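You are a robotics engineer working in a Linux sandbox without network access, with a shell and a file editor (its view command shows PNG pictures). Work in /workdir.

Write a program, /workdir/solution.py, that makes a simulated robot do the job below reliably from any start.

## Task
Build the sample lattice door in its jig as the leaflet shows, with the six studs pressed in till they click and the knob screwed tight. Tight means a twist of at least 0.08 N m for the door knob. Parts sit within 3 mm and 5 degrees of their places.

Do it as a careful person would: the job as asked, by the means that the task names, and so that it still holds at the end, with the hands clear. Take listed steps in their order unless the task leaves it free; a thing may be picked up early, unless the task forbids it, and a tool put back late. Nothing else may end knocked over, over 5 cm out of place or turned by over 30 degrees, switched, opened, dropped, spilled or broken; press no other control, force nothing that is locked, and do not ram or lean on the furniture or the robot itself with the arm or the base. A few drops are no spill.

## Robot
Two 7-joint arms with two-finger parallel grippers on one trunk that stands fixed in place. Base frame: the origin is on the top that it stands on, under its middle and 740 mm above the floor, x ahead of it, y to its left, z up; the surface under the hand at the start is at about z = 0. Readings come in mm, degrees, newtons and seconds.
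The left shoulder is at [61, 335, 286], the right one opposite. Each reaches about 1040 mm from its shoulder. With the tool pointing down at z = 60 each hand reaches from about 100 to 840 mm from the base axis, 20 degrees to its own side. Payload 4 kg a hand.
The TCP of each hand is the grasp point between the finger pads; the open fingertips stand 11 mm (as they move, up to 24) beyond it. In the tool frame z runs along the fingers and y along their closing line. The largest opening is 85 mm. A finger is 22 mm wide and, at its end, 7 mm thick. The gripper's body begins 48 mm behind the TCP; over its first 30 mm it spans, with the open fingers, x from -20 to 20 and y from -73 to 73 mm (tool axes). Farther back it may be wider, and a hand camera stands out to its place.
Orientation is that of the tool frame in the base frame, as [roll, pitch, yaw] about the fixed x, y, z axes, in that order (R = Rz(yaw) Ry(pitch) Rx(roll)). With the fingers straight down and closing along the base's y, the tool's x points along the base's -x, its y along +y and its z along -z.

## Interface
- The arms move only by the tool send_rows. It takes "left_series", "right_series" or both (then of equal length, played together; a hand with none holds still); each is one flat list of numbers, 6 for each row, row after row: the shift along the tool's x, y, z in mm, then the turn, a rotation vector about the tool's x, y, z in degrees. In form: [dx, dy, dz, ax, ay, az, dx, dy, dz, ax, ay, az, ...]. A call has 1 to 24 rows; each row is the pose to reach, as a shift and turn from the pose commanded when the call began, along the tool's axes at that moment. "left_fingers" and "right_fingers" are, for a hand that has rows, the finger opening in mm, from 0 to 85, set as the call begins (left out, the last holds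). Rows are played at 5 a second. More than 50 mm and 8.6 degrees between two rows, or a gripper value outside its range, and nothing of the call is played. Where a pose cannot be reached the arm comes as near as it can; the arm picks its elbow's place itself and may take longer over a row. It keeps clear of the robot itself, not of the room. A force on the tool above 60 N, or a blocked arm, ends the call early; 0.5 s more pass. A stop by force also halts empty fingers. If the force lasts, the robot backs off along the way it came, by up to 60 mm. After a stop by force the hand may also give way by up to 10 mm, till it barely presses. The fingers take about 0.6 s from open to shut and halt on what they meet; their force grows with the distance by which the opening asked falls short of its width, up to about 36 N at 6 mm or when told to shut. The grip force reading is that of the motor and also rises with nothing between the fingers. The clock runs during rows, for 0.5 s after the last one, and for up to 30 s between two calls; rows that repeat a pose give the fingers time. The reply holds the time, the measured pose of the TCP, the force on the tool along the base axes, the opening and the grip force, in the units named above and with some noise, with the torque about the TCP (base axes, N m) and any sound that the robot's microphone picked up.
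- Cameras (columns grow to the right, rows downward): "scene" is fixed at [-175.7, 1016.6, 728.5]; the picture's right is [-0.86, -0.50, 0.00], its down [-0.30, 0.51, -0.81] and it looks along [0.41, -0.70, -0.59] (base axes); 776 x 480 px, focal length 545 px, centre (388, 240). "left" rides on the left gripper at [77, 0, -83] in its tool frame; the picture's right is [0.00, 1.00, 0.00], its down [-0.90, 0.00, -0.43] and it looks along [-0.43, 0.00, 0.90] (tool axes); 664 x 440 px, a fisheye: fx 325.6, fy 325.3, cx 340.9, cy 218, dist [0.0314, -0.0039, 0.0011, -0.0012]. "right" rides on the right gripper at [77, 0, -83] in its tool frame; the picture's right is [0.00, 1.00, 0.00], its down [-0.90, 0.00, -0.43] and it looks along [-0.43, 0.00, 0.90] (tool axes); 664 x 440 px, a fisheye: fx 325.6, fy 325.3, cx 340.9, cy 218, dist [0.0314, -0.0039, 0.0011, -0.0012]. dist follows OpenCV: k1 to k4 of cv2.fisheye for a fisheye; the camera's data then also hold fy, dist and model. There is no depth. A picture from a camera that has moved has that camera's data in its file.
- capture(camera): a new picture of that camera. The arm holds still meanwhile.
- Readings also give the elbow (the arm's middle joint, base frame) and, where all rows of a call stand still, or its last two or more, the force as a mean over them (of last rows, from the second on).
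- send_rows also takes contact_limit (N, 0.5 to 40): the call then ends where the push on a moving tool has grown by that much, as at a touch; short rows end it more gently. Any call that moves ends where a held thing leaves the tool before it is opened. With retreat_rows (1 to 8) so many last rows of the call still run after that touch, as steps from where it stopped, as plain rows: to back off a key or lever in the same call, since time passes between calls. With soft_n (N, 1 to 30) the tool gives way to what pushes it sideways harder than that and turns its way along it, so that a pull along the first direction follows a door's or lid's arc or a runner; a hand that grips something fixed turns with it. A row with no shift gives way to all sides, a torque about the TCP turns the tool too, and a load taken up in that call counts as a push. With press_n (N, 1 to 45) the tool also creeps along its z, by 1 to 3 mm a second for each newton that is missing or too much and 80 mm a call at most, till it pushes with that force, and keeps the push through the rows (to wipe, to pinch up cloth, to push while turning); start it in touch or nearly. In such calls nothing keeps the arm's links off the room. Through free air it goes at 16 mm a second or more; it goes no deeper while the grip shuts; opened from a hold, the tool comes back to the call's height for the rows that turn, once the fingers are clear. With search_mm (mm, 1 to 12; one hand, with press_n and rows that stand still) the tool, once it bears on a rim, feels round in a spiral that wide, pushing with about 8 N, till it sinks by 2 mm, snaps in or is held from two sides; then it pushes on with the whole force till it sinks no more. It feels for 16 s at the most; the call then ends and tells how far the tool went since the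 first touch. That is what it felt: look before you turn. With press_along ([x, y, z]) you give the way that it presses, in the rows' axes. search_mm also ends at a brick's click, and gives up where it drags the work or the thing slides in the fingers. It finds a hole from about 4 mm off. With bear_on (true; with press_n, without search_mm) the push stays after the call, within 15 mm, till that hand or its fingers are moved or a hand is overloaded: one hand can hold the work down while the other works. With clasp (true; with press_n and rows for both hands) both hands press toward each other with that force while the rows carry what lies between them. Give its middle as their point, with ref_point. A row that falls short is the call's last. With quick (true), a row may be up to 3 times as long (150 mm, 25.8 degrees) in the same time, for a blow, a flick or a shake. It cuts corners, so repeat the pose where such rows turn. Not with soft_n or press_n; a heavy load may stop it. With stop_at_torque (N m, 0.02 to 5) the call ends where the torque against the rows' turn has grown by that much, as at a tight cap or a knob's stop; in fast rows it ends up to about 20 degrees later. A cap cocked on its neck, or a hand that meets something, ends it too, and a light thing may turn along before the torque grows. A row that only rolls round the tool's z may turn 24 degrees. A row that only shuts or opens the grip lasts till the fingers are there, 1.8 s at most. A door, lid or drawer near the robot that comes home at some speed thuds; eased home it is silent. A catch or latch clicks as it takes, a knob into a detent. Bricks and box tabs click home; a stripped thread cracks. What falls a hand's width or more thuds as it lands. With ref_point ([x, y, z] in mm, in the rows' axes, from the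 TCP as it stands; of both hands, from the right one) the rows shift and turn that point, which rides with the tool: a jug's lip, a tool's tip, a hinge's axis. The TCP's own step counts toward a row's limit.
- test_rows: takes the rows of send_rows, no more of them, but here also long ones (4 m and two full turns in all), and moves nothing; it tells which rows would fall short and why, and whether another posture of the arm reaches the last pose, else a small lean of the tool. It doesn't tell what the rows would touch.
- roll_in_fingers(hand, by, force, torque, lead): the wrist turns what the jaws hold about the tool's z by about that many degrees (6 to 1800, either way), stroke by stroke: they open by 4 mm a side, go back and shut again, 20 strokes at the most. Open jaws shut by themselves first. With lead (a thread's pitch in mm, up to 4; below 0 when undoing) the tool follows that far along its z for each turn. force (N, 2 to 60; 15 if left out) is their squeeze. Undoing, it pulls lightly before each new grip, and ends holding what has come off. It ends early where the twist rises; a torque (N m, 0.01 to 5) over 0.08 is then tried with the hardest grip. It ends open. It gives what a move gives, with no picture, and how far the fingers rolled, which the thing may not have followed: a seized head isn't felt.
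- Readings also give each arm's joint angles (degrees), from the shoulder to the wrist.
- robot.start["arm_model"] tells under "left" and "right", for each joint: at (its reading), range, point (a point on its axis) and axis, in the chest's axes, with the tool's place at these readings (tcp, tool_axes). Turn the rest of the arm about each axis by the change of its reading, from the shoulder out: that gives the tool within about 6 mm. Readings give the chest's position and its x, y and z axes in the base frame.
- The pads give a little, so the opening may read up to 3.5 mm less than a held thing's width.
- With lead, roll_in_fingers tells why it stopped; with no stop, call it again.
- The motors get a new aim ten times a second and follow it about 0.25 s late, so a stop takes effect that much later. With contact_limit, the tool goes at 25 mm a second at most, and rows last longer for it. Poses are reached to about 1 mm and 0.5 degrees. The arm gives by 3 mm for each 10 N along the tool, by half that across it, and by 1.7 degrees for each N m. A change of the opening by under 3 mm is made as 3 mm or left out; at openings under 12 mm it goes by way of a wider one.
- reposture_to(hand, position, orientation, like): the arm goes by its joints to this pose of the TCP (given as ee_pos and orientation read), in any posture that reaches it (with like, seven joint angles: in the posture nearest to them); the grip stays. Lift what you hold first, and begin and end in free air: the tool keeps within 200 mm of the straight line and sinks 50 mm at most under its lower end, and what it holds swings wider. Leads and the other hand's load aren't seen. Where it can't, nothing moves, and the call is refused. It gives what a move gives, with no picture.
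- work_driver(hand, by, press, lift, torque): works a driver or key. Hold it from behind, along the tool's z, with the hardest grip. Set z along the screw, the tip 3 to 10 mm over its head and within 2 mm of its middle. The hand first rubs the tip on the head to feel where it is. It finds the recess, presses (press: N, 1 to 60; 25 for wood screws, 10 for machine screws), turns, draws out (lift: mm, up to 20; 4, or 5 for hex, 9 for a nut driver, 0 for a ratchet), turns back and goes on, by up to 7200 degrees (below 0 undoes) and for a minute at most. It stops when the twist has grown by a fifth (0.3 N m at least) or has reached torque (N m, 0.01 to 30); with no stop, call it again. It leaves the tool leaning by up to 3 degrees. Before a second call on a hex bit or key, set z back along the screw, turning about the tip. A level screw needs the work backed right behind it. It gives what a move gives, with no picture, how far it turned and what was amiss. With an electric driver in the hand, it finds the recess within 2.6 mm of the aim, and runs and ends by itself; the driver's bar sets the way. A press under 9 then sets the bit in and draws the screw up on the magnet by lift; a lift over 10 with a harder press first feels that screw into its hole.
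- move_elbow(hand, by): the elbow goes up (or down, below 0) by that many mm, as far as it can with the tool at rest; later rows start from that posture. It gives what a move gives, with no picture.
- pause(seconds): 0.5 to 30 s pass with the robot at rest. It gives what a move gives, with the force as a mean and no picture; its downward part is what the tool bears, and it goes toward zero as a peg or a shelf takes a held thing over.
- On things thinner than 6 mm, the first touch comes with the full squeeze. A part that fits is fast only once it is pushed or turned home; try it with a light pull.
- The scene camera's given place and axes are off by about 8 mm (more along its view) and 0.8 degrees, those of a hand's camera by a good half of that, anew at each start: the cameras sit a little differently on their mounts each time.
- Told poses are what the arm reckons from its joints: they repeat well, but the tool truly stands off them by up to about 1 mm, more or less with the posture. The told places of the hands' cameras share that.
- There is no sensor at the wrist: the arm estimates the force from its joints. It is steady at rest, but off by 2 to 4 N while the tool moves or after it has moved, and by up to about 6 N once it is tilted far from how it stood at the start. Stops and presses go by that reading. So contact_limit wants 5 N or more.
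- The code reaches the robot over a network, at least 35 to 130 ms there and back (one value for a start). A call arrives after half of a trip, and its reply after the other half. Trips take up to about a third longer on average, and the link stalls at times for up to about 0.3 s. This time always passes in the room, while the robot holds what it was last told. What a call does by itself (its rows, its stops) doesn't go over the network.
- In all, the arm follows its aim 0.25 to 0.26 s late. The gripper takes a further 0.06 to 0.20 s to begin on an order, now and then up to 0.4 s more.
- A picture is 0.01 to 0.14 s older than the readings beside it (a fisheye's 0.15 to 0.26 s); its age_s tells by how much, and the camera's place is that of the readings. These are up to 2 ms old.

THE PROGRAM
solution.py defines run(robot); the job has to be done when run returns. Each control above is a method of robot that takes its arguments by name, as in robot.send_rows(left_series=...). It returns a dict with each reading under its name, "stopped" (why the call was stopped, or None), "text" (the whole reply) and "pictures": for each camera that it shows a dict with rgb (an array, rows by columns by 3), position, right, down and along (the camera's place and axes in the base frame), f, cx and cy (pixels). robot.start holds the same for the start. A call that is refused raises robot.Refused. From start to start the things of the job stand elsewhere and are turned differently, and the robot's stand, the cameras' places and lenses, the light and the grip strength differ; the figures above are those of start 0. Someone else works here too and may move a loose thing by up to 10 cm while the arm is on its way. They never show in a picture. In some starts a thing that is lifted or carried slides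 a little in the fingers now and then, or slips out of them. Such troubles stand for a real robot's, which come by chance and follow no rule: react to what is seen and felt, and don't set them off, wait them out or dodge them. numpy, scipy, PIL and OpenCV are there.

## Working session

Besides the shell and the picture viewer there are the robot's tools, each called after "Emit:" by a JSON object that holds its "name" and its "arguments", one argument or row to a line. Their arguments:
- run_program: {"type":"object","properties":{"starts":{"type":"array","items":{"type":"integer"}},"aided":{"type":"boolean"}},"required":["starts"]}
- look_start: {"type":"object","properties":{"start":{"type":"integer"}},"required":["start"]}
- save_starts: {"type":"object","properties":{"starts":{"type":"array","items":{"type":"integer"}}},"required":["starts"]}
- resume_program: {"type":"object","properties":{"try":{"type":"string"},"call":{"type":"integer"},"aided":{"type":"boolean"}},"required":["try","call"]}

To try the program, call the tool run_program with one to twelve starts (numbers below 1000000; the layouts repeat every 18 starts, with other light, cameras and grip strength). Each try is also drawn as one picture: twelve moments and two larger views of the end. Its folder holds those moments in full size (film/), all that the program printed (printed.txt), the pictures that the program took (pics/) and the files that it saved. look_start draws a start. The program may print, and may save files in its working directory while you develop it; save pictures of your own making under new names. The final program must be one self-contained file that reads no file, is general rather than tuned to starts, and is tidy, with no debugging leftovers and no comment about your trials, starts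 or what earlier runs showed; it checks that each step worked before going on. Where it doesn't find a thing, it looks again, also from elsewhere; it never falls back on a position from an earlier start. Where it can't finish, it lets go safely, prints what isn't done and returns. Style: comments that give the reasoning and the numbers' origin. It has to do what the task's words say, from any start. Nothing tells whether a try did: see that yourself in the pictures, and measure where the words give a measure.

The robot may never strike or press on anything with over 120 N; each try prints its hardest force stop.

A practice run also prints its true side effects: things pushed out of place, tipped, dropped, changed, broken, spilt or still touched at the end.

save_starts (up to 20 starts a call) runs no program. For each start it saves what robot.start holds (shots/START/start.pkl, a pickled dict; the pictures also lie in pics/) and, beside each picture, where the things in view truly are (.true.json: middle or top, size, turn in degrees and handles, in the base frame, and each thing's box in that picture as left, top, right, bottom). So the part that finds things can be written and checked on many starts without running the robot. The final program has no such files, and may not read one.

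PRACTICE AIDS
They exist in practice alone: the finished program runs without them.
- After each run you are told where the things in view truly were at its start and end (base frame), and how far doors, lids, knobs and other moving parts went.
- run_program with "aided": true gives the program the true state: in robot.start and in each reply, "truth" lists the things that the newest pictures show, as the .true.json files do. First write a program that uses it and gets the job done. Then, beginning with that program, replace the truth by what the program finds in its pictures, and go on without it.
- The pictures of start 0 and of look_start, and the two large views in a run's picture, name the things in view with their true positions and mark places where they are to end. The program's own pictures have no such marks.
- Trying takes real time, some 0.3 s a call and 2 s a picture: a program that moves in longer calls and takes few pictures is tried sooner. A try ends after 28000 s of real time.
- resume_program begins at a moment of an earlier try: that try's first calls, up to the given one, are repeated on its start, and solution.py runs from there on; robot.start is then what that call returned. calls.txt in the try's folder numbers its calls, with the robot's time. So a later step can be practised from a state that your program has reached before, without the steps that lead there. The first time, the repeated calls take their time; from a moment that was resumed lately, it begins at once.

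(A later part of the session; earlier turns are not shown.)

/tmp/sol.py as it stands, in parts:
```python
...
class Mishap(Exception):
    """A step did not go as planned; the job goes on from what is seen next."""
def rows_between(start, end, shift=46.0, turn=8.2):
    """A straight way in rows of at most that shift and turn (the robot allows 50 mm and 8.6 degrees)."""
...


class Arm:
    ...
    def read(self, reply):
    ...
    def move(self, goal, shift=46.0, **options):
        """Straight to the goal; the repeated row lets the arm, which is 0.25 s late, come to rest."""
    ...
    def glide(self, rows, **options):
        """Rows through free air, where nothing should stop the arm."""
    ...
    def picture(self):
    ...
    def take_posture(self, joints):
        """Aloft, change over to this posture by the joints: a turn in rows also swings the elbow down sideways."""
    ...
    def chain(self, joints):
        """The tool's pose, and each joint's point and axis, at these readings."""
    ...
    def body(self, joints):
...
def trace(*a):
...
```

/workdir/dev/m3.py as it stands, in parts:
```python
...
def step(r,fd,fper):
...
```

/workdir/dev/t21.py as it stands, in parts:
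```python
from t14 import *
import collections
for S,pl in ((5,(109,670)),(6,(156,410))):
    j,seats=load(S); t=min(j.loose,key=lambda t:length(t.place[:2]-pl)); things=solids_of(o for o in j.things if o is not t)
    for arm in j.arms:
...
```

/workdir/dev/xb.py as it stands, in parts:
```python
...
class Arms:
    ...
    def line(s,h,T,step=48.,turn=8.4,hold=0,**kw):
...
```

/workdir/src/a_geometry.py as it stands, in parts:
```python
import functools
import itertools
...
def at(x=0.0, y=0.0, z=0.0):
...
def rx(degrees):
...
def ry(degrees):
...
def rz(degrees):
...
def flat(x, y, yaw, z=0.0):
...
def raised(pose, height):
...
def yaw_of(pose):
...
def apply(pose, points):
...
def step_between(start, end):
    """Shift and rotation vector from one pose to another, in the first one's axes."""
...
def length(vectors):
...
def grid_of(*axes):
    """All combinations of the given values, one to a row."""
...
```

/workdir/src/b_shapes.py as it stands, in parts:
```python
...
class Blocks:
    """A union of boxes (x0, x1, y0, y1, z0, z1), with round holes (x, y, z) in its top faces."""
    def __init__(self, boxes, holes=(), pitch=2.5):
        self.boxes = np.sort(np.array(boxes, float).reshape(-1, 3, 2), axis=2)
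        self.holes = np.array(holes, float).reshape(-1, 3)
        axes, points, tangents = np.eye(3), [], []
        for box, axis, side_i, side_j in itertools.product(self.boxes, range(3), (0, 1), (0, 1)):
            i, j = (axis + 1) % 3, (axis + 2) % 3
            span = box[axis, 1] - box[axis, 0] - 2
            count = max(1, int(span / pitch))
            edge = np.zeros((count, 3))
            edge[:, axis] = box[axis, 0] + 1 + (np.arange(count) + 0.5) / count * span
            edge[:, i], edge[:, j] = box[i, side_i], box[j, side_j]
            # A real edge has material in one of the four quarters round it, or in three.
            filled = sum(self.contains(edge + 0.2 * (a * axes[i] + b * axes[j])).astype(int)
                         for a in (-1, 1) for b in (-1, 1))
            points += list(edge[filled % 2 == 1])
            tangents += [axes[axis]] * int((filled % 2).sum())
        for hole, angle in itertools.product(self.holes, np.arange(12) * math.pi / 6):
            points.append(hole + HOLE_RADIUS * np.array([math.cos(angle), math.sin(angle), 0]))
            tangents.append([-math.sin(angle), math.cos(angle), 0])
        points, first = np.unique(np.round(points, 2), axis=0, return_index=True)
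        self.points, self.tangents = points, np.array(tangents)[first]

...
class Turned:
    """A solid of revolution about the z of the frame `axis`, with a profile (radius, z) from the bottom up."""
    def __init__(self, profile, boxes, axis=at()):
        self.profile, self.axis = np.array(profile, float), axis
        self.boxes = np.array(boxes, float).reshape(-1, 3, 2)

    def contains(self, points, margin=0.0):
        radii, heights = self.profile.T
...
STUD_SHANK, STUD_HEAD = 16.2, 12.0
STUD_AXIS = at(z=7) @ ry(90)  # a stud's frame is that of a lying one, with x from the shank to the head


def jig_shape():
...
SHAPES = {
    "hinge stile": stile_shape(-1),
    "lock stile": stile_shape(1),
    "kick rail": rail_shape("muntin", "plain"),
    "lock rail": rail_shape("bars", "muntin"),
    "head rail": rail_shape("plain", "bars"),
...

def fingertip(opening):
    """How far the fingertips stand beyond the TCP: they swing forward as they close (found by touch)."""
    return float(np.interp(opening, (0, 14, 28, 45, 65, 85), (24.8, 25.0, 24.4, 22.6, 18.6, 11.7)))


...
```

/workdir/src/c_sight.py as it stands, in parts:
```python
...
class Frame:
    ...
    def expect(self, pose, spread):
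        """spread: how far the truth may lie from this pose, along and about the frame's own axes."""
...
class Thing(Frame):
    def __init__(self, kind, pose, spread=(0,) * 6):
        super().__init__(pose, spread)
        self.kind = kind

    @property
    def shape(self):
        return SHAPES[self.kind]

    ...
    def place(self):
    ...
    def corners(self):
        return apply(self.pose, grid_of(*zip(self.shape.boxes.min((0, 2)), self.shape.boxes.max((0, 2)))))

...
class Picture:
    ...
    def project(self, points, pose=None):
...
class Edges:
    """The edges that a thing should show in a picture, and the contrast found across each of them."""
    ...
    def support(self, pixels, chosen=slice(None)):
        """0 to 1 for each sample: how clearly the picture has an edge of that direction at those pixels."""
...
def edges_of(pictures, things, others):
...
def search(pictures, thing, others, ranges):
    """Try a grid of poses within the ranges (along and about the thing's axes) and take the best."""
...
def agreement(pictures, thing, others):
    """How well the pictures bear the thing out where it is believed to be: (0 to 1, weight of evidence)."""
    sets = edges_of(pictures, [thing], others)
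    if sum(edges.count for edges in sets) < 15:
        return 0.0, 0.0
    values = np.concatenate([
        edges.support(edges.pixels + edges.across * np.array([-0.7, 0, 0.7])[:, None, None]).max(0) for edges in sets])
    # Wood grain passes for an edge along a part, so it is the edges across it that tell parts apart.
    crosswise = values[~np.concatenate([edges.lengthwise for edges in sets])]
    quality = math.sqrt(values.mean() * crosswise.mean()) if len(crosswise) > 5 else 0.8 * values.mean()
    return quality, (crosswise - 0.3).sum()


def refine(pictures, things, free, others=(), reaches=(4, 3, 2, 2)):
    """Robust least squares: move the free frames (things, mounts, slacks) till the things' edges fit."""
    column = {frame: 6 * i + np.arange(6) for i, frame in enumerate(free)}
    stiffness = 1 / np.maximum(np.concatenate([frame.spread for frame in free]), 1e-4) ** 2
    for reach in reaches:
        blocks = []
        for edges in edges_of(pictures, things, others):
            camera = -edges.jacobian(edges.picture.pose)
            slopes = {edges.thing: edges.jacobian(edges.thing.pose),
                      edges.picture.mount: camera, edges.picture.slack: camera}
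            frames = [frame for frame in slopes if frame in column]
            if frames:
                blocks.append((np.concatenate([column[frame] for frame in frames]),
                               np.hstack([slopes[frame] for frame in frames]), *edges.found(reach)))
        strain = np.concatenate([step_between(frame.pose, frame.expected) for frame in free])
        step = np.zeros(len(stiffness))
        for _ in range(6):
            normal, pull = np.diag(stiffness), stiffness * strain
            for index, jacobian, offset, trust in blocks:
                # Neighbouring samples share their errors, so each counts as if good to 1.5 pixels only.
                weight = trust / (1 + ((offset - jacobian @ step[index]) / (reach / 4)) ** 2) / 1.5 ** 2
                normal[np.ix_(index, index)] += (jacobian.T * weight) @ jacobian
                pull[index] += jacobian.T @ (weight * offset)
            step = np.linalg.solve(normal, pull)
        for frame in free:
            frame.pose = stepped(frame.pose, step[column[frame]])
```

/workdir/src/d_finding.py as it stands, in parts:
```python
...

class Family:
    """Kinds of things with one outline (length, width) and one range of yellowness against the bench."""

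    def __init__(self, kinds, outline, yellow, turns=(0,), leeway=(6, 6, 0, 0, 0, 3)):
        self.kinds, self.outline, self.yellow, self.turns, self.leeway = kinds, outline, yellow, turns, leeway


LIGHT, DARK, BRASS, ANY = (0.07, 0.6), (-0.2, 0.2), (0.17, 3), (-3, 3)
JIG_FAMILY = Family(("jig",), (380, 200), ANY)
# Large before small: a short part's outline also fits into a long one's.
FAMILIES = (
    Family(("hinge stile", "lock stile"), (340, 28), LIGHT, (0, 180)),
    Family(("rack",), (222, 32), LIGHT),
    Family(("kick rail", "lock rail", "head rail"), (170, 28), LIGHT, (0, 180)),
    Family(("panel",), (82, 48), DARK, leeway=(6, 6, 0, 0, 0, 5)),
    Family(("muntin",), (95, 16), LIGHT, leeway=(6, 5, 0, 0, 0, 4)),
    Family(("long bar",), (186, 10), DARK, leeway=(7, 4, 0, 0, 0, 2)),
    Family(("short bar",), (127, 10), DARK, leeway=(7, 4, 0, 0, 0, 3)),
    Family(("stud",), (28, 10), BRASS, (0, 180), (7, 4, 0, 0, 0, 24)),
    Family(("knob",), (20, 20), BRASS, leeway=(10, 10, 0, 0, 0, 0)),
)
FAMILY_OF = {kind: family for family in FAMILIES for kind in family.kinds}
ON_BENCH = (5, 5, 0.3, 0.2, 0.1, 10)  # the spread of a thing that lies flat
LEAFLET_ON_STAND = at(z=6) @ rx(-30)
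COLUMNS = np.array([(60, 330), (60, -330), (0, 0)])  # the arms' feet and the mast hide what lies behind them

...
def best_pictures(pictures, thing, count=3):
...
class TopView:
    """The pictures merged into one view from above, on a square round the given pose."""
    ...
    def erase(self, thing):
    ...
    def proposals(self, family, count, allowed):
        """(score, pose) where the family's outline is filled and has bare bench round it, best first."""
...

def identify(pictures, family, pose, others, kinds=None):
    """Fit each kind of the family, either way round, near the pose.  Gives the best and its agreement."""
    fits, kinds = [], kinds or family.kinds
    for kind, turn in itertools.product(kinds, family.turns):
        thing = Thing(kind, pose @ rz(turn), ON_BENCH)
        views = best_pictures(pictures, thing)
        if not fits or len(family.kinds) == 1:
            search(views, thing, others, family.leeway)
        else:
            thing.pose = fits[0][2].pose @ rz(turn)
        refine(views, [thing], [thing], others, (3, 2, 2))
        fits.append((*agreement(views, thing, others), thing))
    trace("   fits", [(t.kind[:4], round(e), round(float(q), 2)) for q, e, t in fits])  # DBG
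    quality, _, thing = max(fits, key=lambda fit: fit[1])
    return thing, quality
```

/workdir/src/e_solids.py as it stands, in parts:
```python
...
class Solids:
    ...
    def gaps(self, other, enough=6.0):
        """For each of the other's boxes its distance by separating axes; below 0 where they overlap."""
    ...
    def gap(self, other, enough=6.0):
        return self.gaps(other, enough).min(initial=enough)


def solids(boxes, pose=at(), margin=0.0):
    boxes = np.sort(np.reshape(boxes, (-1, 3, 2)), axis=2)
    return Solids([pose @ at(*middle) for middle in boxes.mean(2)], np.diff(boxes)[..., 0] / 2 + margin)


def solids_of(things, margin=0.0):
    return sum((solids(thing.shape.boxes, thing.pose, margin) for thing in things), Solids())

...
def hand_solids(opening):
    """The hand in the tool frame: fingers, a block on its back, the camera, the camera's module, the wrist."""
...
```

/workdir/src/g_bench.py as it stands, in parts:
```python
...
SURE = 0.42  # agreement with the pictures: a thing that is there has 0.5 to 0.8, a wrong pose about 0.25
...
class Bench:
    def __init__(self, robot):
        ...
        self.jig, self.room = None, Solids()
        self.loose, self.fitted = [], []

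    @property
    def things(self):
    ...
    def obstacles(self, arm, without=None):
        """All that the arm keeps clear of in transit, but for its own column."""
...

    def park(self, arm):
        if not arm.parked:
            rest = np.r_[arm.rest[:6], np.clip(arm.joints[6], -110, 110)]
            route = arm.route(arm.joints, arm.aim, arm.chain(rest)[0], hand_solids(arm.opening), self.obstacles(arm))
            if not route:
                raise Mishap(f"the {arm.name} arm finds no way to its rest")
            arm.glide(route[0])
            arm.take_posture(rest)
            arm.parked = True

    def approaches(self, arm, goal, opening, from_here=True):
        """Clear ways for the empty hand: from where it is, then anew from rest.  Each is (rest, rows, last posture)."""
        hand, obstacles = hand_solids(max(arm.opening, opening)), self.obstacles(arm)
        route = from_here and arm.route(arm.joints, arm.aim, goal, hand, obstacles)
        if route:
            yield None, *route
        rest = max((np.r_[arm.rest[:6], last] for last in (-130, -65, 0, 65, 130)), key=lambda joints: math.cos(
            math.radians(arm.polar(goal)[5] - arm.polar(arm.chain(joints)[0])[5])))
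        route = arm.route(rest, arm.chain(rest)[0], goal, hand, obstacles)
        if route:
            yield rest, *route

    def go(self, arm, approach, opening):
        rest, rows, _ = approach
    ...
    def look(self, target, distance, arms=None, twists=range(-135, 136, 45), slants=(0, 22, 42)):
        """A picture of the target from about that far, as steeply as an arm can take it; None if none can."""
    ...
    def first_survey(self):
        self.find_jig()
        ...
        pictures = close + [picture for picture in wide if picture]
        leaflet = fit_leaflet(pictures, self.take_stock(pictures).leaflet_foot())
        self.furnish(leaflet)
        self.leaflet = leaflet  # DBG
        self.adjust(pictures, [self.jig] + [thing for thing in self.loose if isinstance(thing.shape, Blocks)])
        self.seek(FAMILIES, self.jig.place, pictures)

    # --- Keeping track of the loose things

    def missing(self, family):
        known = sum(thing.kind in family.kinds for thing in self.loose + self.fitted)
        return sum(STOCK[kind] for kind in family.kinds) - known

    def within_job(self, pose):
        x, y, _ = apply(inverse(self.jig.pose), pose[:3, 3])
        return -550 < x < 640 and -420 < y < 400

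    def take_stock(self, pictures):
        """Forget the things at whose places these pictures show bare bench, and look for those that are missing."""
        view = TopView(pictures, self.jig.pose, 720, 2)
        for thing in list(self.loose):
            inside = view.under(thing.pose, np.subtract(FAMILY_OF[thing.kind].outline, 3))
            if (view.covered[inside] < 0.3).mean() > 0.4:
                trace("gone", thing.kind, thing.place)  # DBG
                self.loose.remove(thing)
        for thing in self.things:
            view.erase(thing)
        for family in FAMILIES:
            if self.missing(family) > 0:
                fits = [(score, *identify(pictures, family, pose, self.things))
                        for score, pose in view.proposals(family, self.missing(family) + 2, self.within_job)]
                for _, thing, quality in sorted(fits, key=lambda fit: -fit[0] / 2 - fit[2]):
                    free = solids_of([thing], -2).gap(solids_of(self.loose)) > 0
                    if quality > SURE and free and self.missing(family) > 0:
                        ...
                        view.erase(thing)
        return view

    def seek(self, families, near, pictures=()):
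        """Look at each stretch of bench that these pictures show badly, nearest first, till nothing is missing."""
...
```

View /workdir/pics/p.png

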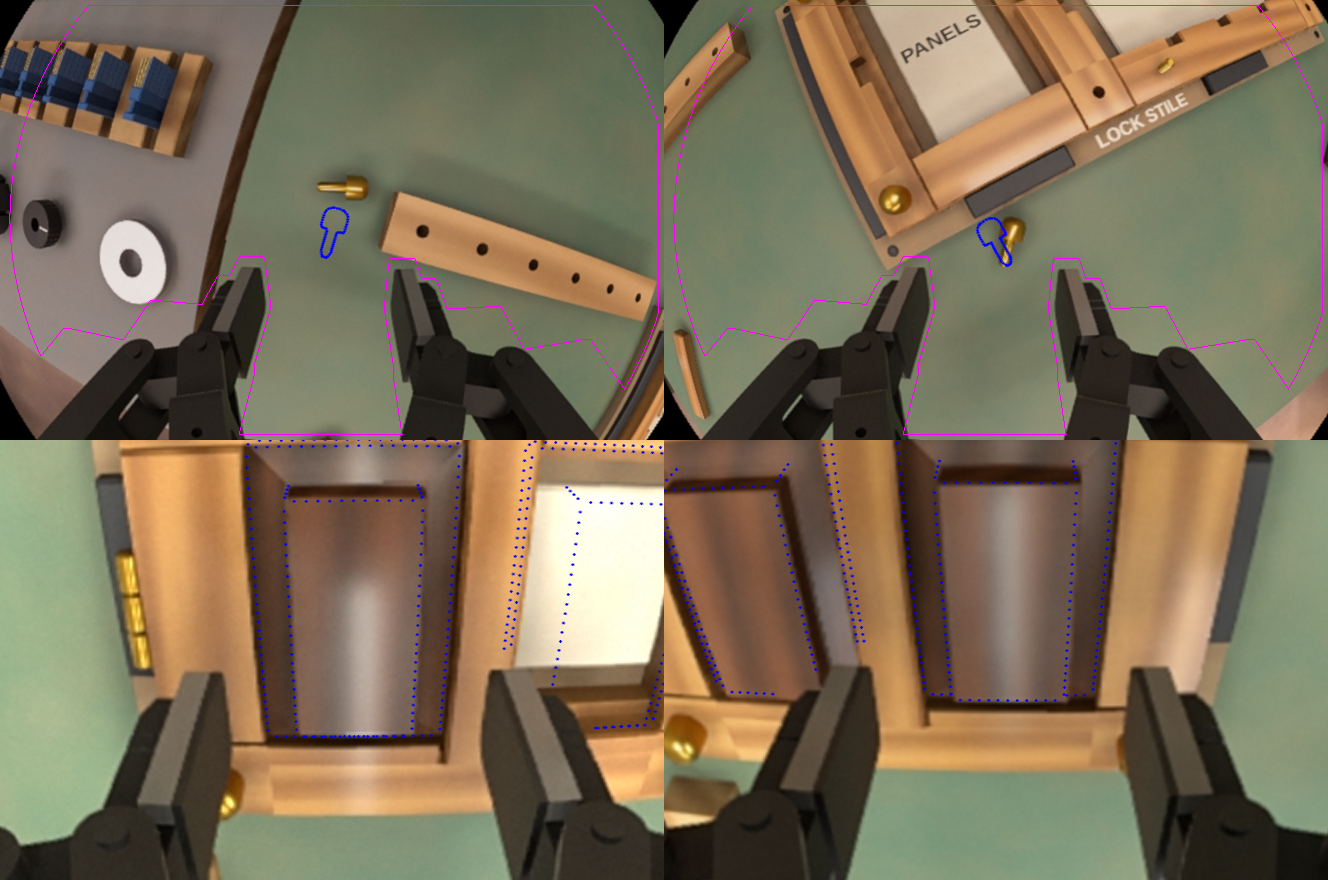

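```bash
cd /workdir && cp -r src /tmp/src_before && python3 - <<'E'
def edit(p,*pairs):
    s=open(p).read()
    for a,b in pairs:
        if isinstance(a,tuple):
            i=s.index(a[0]); j=s.index(a[1],i) if a[1] else len(s); s=s[:i]+b+s[j:]
        else:
            assert s.count(a)==1,(p,a,s.count(a)); s=s.replace(a,b)
    open(p,'w').write(s)
open('dev/ed.py','w').write('''def edit(p,*pairs):
    p='/workdir/'+p; s=open(p).read()
    for a,b in pairs:
        if isinstance(a,tuple):
            i=s.index(a[0]); j=s.index(a[1],i) if a[1] else len(s); s=s[:i]+b+s[j:]
        else:
            assert s.count(a)==1,(p,a,s.count(a)); s=s.replace(a,b)
    open(p,'w').write(s)
''')
edit('src/b_shapes.py',
('''        self.boxes = np.array(boxes, float).reshape(-1, 3, 2)

    def contains(self, points, margin''','''        self.boxes = np.sort(np.array(boxes, float).reshape(-1, 3, 2), axis=2)

    def contains(self, points, margin'''),
('''def fingertip(opening):''','''def bounds(shape):
    return shape.boxes.min((0, 2)), shape.boxes.max((0, 2))


@functools.lru_cache(None)
def shape_of(kind, roll):
    """The shape of a thing that has rolled over by that angle, again with its frame in its underside."""
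    shape = SHAPES[kind]
    if not roll:
        return shape
    ends = apply(rx(roll), bounds(shape))
    pose = KNOB_AXIS if kind == "knob" else at(0, -ends[:, 1].mean(), -ends[:, 2].min()) @ rx(roll)
    boxes = apply(pose, shape.boxes.transpose(0, 2, 1)).transpose(0, 2, 1)
    return Turned(shape.profile, boxes, pose) if kind == "knob" else Blocks(boxes, pitch=2)


def fingertip(opening):'''),
('''with x from the shank to the head
''','''with x from the shank to the head
KNOB_AXIS = at(z=12) @ ry(90) @ at(z=-14.5)  # likewise for a knob that has fallen over
'''))
edit('src/c_sight.py',
('''    def __init__(self, kind, pose, spread=(0,) * 6):
        super().__init__(pose, spread)
        self.kind = kind
''','''    def __init__(self, kind, pose, spread=(0,) * 6, roll=0):
        super().__init__(pose, spread)
        self.kind, self.roll = kind, roll

    def moved(self, pose):
        return Thing(self.kind, pose, self.spread, self.roll)
'''),
("return SHAPES[self.kind]","return shape_of(self.kind, self.roll)"),
("grid_of(*zip(self.shape.boxes.min((0, 2)), self.shape.boxes.max((0, 2))))","grid_of(*zip(*bounds(self.shape)))"),
(('    # Wood grain passes for an edge','def refine('),'''    # Wood grain passes for an edge along a part, so the edges across it count for more.
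    lengthwise = np.concatenate([edges.lengthwise for edges in sets])
    crosswise = values[~lengthwise]
    quality = math.sqrt(values.mean() * crosswise.mean()) if len(crosswise) > 5 else 0.8 * values.mean()
    return quality, (crosswise - 0.4).sum() + 0.4 * (values[lengthwise] - 0.5).sum()


'''))
edit('src/e_solids.py',
('''        return self.gaps(other, enough).min(initial=enough)
''','''        return self.gaps(other, enough).min(initial=enough)

    def tops(self, points):
        """The height of the highest box over each of the points; 0 where there is only the bench."""
        tops = np.zeros(points.shape[:-1])
        for pose, half, extent in zip(self.poses, self.halves, self.extents):
            within = (np.abs((points[..., :2] - pose[:2, 3]) @ pose[:2, :3]) < half).all(-1)
            tops[within] = np.maximum(tops[within], pose[2, 3] + extent[2])
        return tops
'''))
edit('src/d_finding.py',
(('class Family:','LIGHT, DARK'),'''class Family:
    """Kinds of things with one outline (length, width) and one range of yellowness against the bench.

    turns: the ways round that this outline leaves open.  leeway: how far off the outline may place the thing.
    rolls: the faces that it may lie on after a fall.
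    """

    def __init__(self, kinds, outline, yellow, turns=(0,), leeway=(6, 6, 0, 0, 0, 3), rolls=(0, 90, -90, 180)):
        self.kinds, self.outline, self.yellow = kinds, outline, yellow
        self.turns, self.leeway, self.rolls = turns, leeway, rolls


'''),
('leeway=(6, 6, 0, 0, 0, 5)),','leeway=(6, 6, 0, 0, 0, 5), rolls=(0,)),'),
('leeway=(6, 5, 0, 0, 0, 4)),','leeway=(6, 5, 0, 0, 0, 4), rolls=(0, 90)),'),
('(7, 4, 0, 0, 0, 24)),','(7, 4, 0, 0, 0, 24), (0,)),'),
('leeway=(10, 10, 0, 0, 0, 0)),','leeway=(10, 10, 0, 0, 0, 0), rolls=(0, 90)),'),
('''that lies flat
''','''that lies flat
PROPPED = (5, 5, 2, 4, 1.5, 10)  # and of one that lies on other things
'''),
(('def identify(',None),'''def settled(thing, ground):
    """The pose in which a level thing would come to rest on this ground: with its weight as low as it can be."""
    boxes, (low, high) = thing.shape.boxes, bounds(thing.shape)
    middle = np.average(boxes.mean(2), 0, np.diff(boxes)[..., 0].prod(1)) * (1, 0, 0)
    # 3 mm in from its edges, so that a thing which only touches another is not taken to lie on it.
    sole = grid_of(np.linspace(low[0] + 3, high[0] - 3, 25), np.linspace(low[1] + 3, high[1] - 3, 3), (0,))
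    within = ((sole[:, None, :2] >= boxes[:, :2, 0]) & (sole[:, None, :2] <= boxes[:, :2, 1])).all(2)
    heights = ground.tops(apply(thing.pose, sole)) - np.where(within, boxes[:, 2, 0], np.inf).min(1)
    slopes = grid_of(np.linspace(-0.4, 0.4, 161), np.linspace(-0.4, 0.4, 9))
    middles = (heights - slopes @ (sole - middle)[:, :2].T).max(1)
    best = np.argmin(middles + length(slopes))
    pitch, roll = np.degrees(np.arctan(slopes[best]))
    return thing.pose @ at(*middle + (0, 0, middles[best])) @ ry(-pitch) @ rx(roll) @ at(*-middle)


def fitted(views, thing, others, leeway):
    """The level thing fitted to the views: flat on the bench, or propped up by others if that agrees better."""
    search(views, thing, others, leeway)
    refine(views, [thing], [thing], others, (3, 2, 2))
    ground = solids_of(others)
    if settled(thing, ground)[2, 3] < 1:
        return thing
    propped = Thing(thing.kind, settled(thing.moved(thing.expected), ground), PROPPED, thing.roll)
    search(views, propped, others, leeway)
    propped.expect(settled(propped.moved(flat(*propped.place[:2], yaw_of(propped.pose))), ground), PROPPED)
    search(views, propped, others, (3, 2, 5, 6, 3, 1))
    refine(views, [propped], [propped], others, (3, 2, 2))
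    return max(thing, propped, key=lambda fit: agreement(views, fit, others)[1])


def identify(pictures, family, pose, others, kinds=None, rolls=(0,)):
    """Fit each kind of the family near the pose, in each way that it may lie.

    Gives the best fit, its agreement, and its lead in evidence over any other kind or way round.
    """
    level, kinds, fits = flat(*pose[:2, 3], yaw_of(pose)), kinds or family.kinds, []
    views = best_pictures(pictures, Thing(kinds[0], level))
    for roll in rolls:
        guess = Thing(kinds[0], level, ON_BENCH, roll)
        if isinstance(guess.shape, Turned):
            turns, leeway = (range(0, 360, 45), (8, 8, 0, 0, 0, 22)) if roll else (family.turns, family.leeway)
            fits += [fitted(views, guess.moved(level @ rz(turn)), others, leeway) for turn in turns]
            continue
        # Wooden parts of a family differ by a few pockets only.  At one and the same pose all else cancels out.
        guess = fitted(views, guess, others, family.leeway)
        for _ in range(2):
            variants = [Thing(kind, guess.pose @ rz(turn), guess.spread, roll) for kind in kinds for turn in family.turns]
            if len(variants) > 1:
                guess = max(variants, key=lambda fit: agreement(views, fit, others)[1])
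                guess = guess.moved(guess.pose)
                refine(views, [guess], [guess], others, (3, 2))
        fits += variants
    # Where the evidence is even, a thing is more likely upright.
    ratings = sorted(((agreement(views, fit, others), fit) for fit in fits),
                     key=lambda rating: 3 * bool(rating[1].roll) - rating[0][1])
    trace("   fits", [(t.kind[:4], t.roll, round(e), round(float(q), 2)) for (q, e), t in ratings[:4]])  # DBG
    (quality, evidence), thing = ratings[0]
    return thing, quality, evidence - ratings[1][0][1] if len(ratings) > 1 else math.inf


def likely_places(picture, lost, others, radius, count):
    """Level poses within the radius at which the picture has the lost thing's edges, even on top of other things."""
    # The edges of the things that are known are no sign of this one.
    known = np.zeros(picture.usable.shape, np.uint8)
    for edges in edges_of([picture], others, others):
        for pixel, along in zip(edges.pixels, edges.along):
            cv2.line(known, *(np.round(pixel + side * 3 * along).astype(int).tolist() for side in (-1, 1)), 1, 3)
    rest = copy.copy(picture)
    rest.slopes = tuple(slopes * (1 - known[..., None]) for slopes in picture.slopes)
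    centre, (long, wide) = at(*lost.place[:2]), FAMILY_OF[lost.kind].outline
    view = TopView([picture], centre, radius + long, 2)
    tops, found = solids_of(others).tops(view.points), []
    for angle in np.arange(0, 360 if long < 30 else 180, np.clip(200 / long, 1.2, 15)):
        pose = centre @ rz(angle)
        shifts = apply(rz(angle), grid_of(*(np.arange(-radius, radius, max(1.6, side / 25)) for side in (long, wide)), (0,)))
        spine = shifts[:, None] + np.linspace(-0.4, 0.4, 7)[:, None] * long * pose[:3, 0]
        cells = tuple(np.clip(spine[..., k] / 2 + len(tops) / 2, 0, len(tops) - 1).astype(int) for k in (1, 0))
        shifts[:, 2] = (tops[cells][:, :4].max(1) + tops[cells][:, 3:].max(1)) / 2
        shifts = shifts[(view.covered[cells].mean(1) > 0.6) & (length(shifts[:, :2]) < radius)]
        edges = Edges(rest, lost.moved(pose), ())
        for samples, keep in ((14, 150), (90, 3)) if len(shifts) and edges.count else ():
            chosen = slice(None, None, 1 + edges.count // samples)
            scores = np.concatenate([edges.support(rest.project(edges.points[chosen] + part[:, None]), chosen).mean(1)
                                     for part in np.array_split(shifts, 1 + len(shifts) // 20000)])
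            best = np.argsort(-scores)[:keep]
            shifts = shifts[best]
            found += [(score, at(*shift) @ pose) for score, shift in zip(scores[best], shifts) if keep == 3]
    poses = []
    for _, pose in sorted(found, key=lambda entry: -entry[0]):
        steps = [np.abs(step_between(pose, other)) for other in poses]
        if len(poses) < count and not any(step[0] < 7 and step[1] < 4 and step[5] < 600 / long for step in steps):
            poses.append(pose)
    return poses
'''))
edit('src/a_geometry.py',('import functools','import collections\nimport copy\nimport functools'))
edit('src/g_bench.py',
('''        self.loose, self.fitted = [], []
''','''        self.loose, self.fitted = [], []
        self.lost = None  # a thing that has fallen and is not found yet, at the pose where it was last held
'''),
(('    def park(self','    def approaches('),'''    def park(self, arm):
        if not arm.parked:
            rest = np.r_[arm.rest[:6], np.clip(arm.joints[6], -110, 110)]
            for attempt in range(3):
                route = arm.route(arm.joints, arm.aim, arm.chain(rest)[0], hand_solids(arm.opening), self.obstacles(arm))
                if route:
                    arm.glide(route[0])
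                    arm.take_posture(rest)
                    arm.parked = True
                    return
                self.unwind(arm)
            raise Mishap(f"the {arm.name} arm finds no way to its rest")

    def unwind(self, arm):
        """Get out of a posture that has joints at their ends: straight up, then by the joints to a plain one."""
        arm.move(raised(arm.aim, max(20, 190 - arm.pose[2, 3])), 20)
        postures = [np.r_[first, arm.rest[1:6], np.clip(arm.joints[6], -110, 110)] for first in range(-120, 121, 15)]
        for joints in sorted(postures, key=lambda joints: length(arm.chain(joints)[0][:3, 3] - arm.pose[:3, 3])):
            way = hand_solids(85).along(rows_between(arm.pose, arm.chain(joints)[0]))
            if (way + arm.body(joints)).gap(self.obstacles(arm)) > 0:
                return arm.take_posture(joints)

'''),
("            if (view.covered[inside] < 0.3).mean() > 0.4:","            if thing.place[2] < 3 and (view.covered[inside] < 0.3).mean() > 0.4:"),
(('                fits = [(score, *identify','        return view'),'''                rolls = family.rolls if self.lost and self.lost.kind in family.kinds else (0,)
                fits = [(score, *identify(pictures, family, pose, self.things, rolls=rolls)[:2])
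                        for score, pose in view.proposals(family, self.missing(family) + 2, self.within_job)]
                for _, thing, quality in sorted(fits, key=lambda fit: -fit[0] / 2 - fit[2]):
                    if self.missing(family) > 0 and self.adopt(thing, quality):
                        view.erase(thing)
'''),
('''    def take_stock(self''','''    def adopt(self, thing, quality):
        """Enter a thing among the loose ones, if it is clearly seen and its place is not taken."""
        if quality <= SURE or solids_of([thing], -3).gap(solids_of(self.loose + self.fitted)) <= 0:
            return False
        trace("found", thing.kind, thing.place, round(yaw_of(thing.pose), 1), round(quality, 2), thing.roll)  # DBG
        self.loose.append(thing)
        if self.lost and self.missing(FAMILY_OF[self.lost.kind]) <= 0:
            self.lost = None
        return True

    def take_stock(self'''),
('''                self.take_stock(pictures)
''','''                self.take_stock(pictures)

    def align(self, picture, *hiding):
        """Correct the camera's place by the jig and the door, so that things are measured against the door."""
        picture.slack.expect(at(), (1.5, 1.5, 1.5, 0.3, 0.3, 0.3))
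        door = [self.jig] + [thing for thing in self.fitted if isinstance(thing.shape, Blocks)]
        refine([picture], door, [picture.slack], self.things + list(hiding), (6, 4, 3, 2, 2))
        trace("aligned", step_between(at(), picture.slack.pose).round(2).tolist())  # DBG

    def two_looks(self, target, distance):
        """Pictures from straight above and from the side, which together also tell heights."""
        pictures = [self.look(target, distance), self.look(target, distance, slants=(30, 42))]
        return [picture for picture in pictures if picture]

    def find_lost(self):
        """A fallen thing may lie on the bench, the jig, the door or other parts, and on any of its faces."""
        lost, family = self.lost, FAMILY_OF[self.lost.kind]
        # The arm goes on for up to 60 mm before it stops, and round things roll on.
        for radius in (80, 200):
            pictures = self.two_looks(lost.place * (1, 1, 0), 140 + radius)
            guesses = [lost] + [Thing("knob", lost.pose, roll=90)] * (lost.kind == "knob")
            fits = [identify(pictures, family, pose, self.things, [lost.kind])[0] for picture in pictures
                    for guess in guesses for pose in likely_places(picture, guess, self.things, radius, 4)]
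            fits.sort(key=lambda fit: -agreement(pictures, fit, self.things)[1])
            fits = [identify(pictures, family, fit.pose, self.things, [lost.kind], family.rolls) for fit in fits[:3]]
            for thing, quality, _ in sorted(fits, key=lambda fit: -fit[1]):
                # So many poses were tried that a wrong one may well agree a little.
                if self.adopt(thing, quality - 0.08):
                    self.lost = None
                    return
        self.seek([family], lost.place, pictures)
'''))
E
```

```text
(no output)
```

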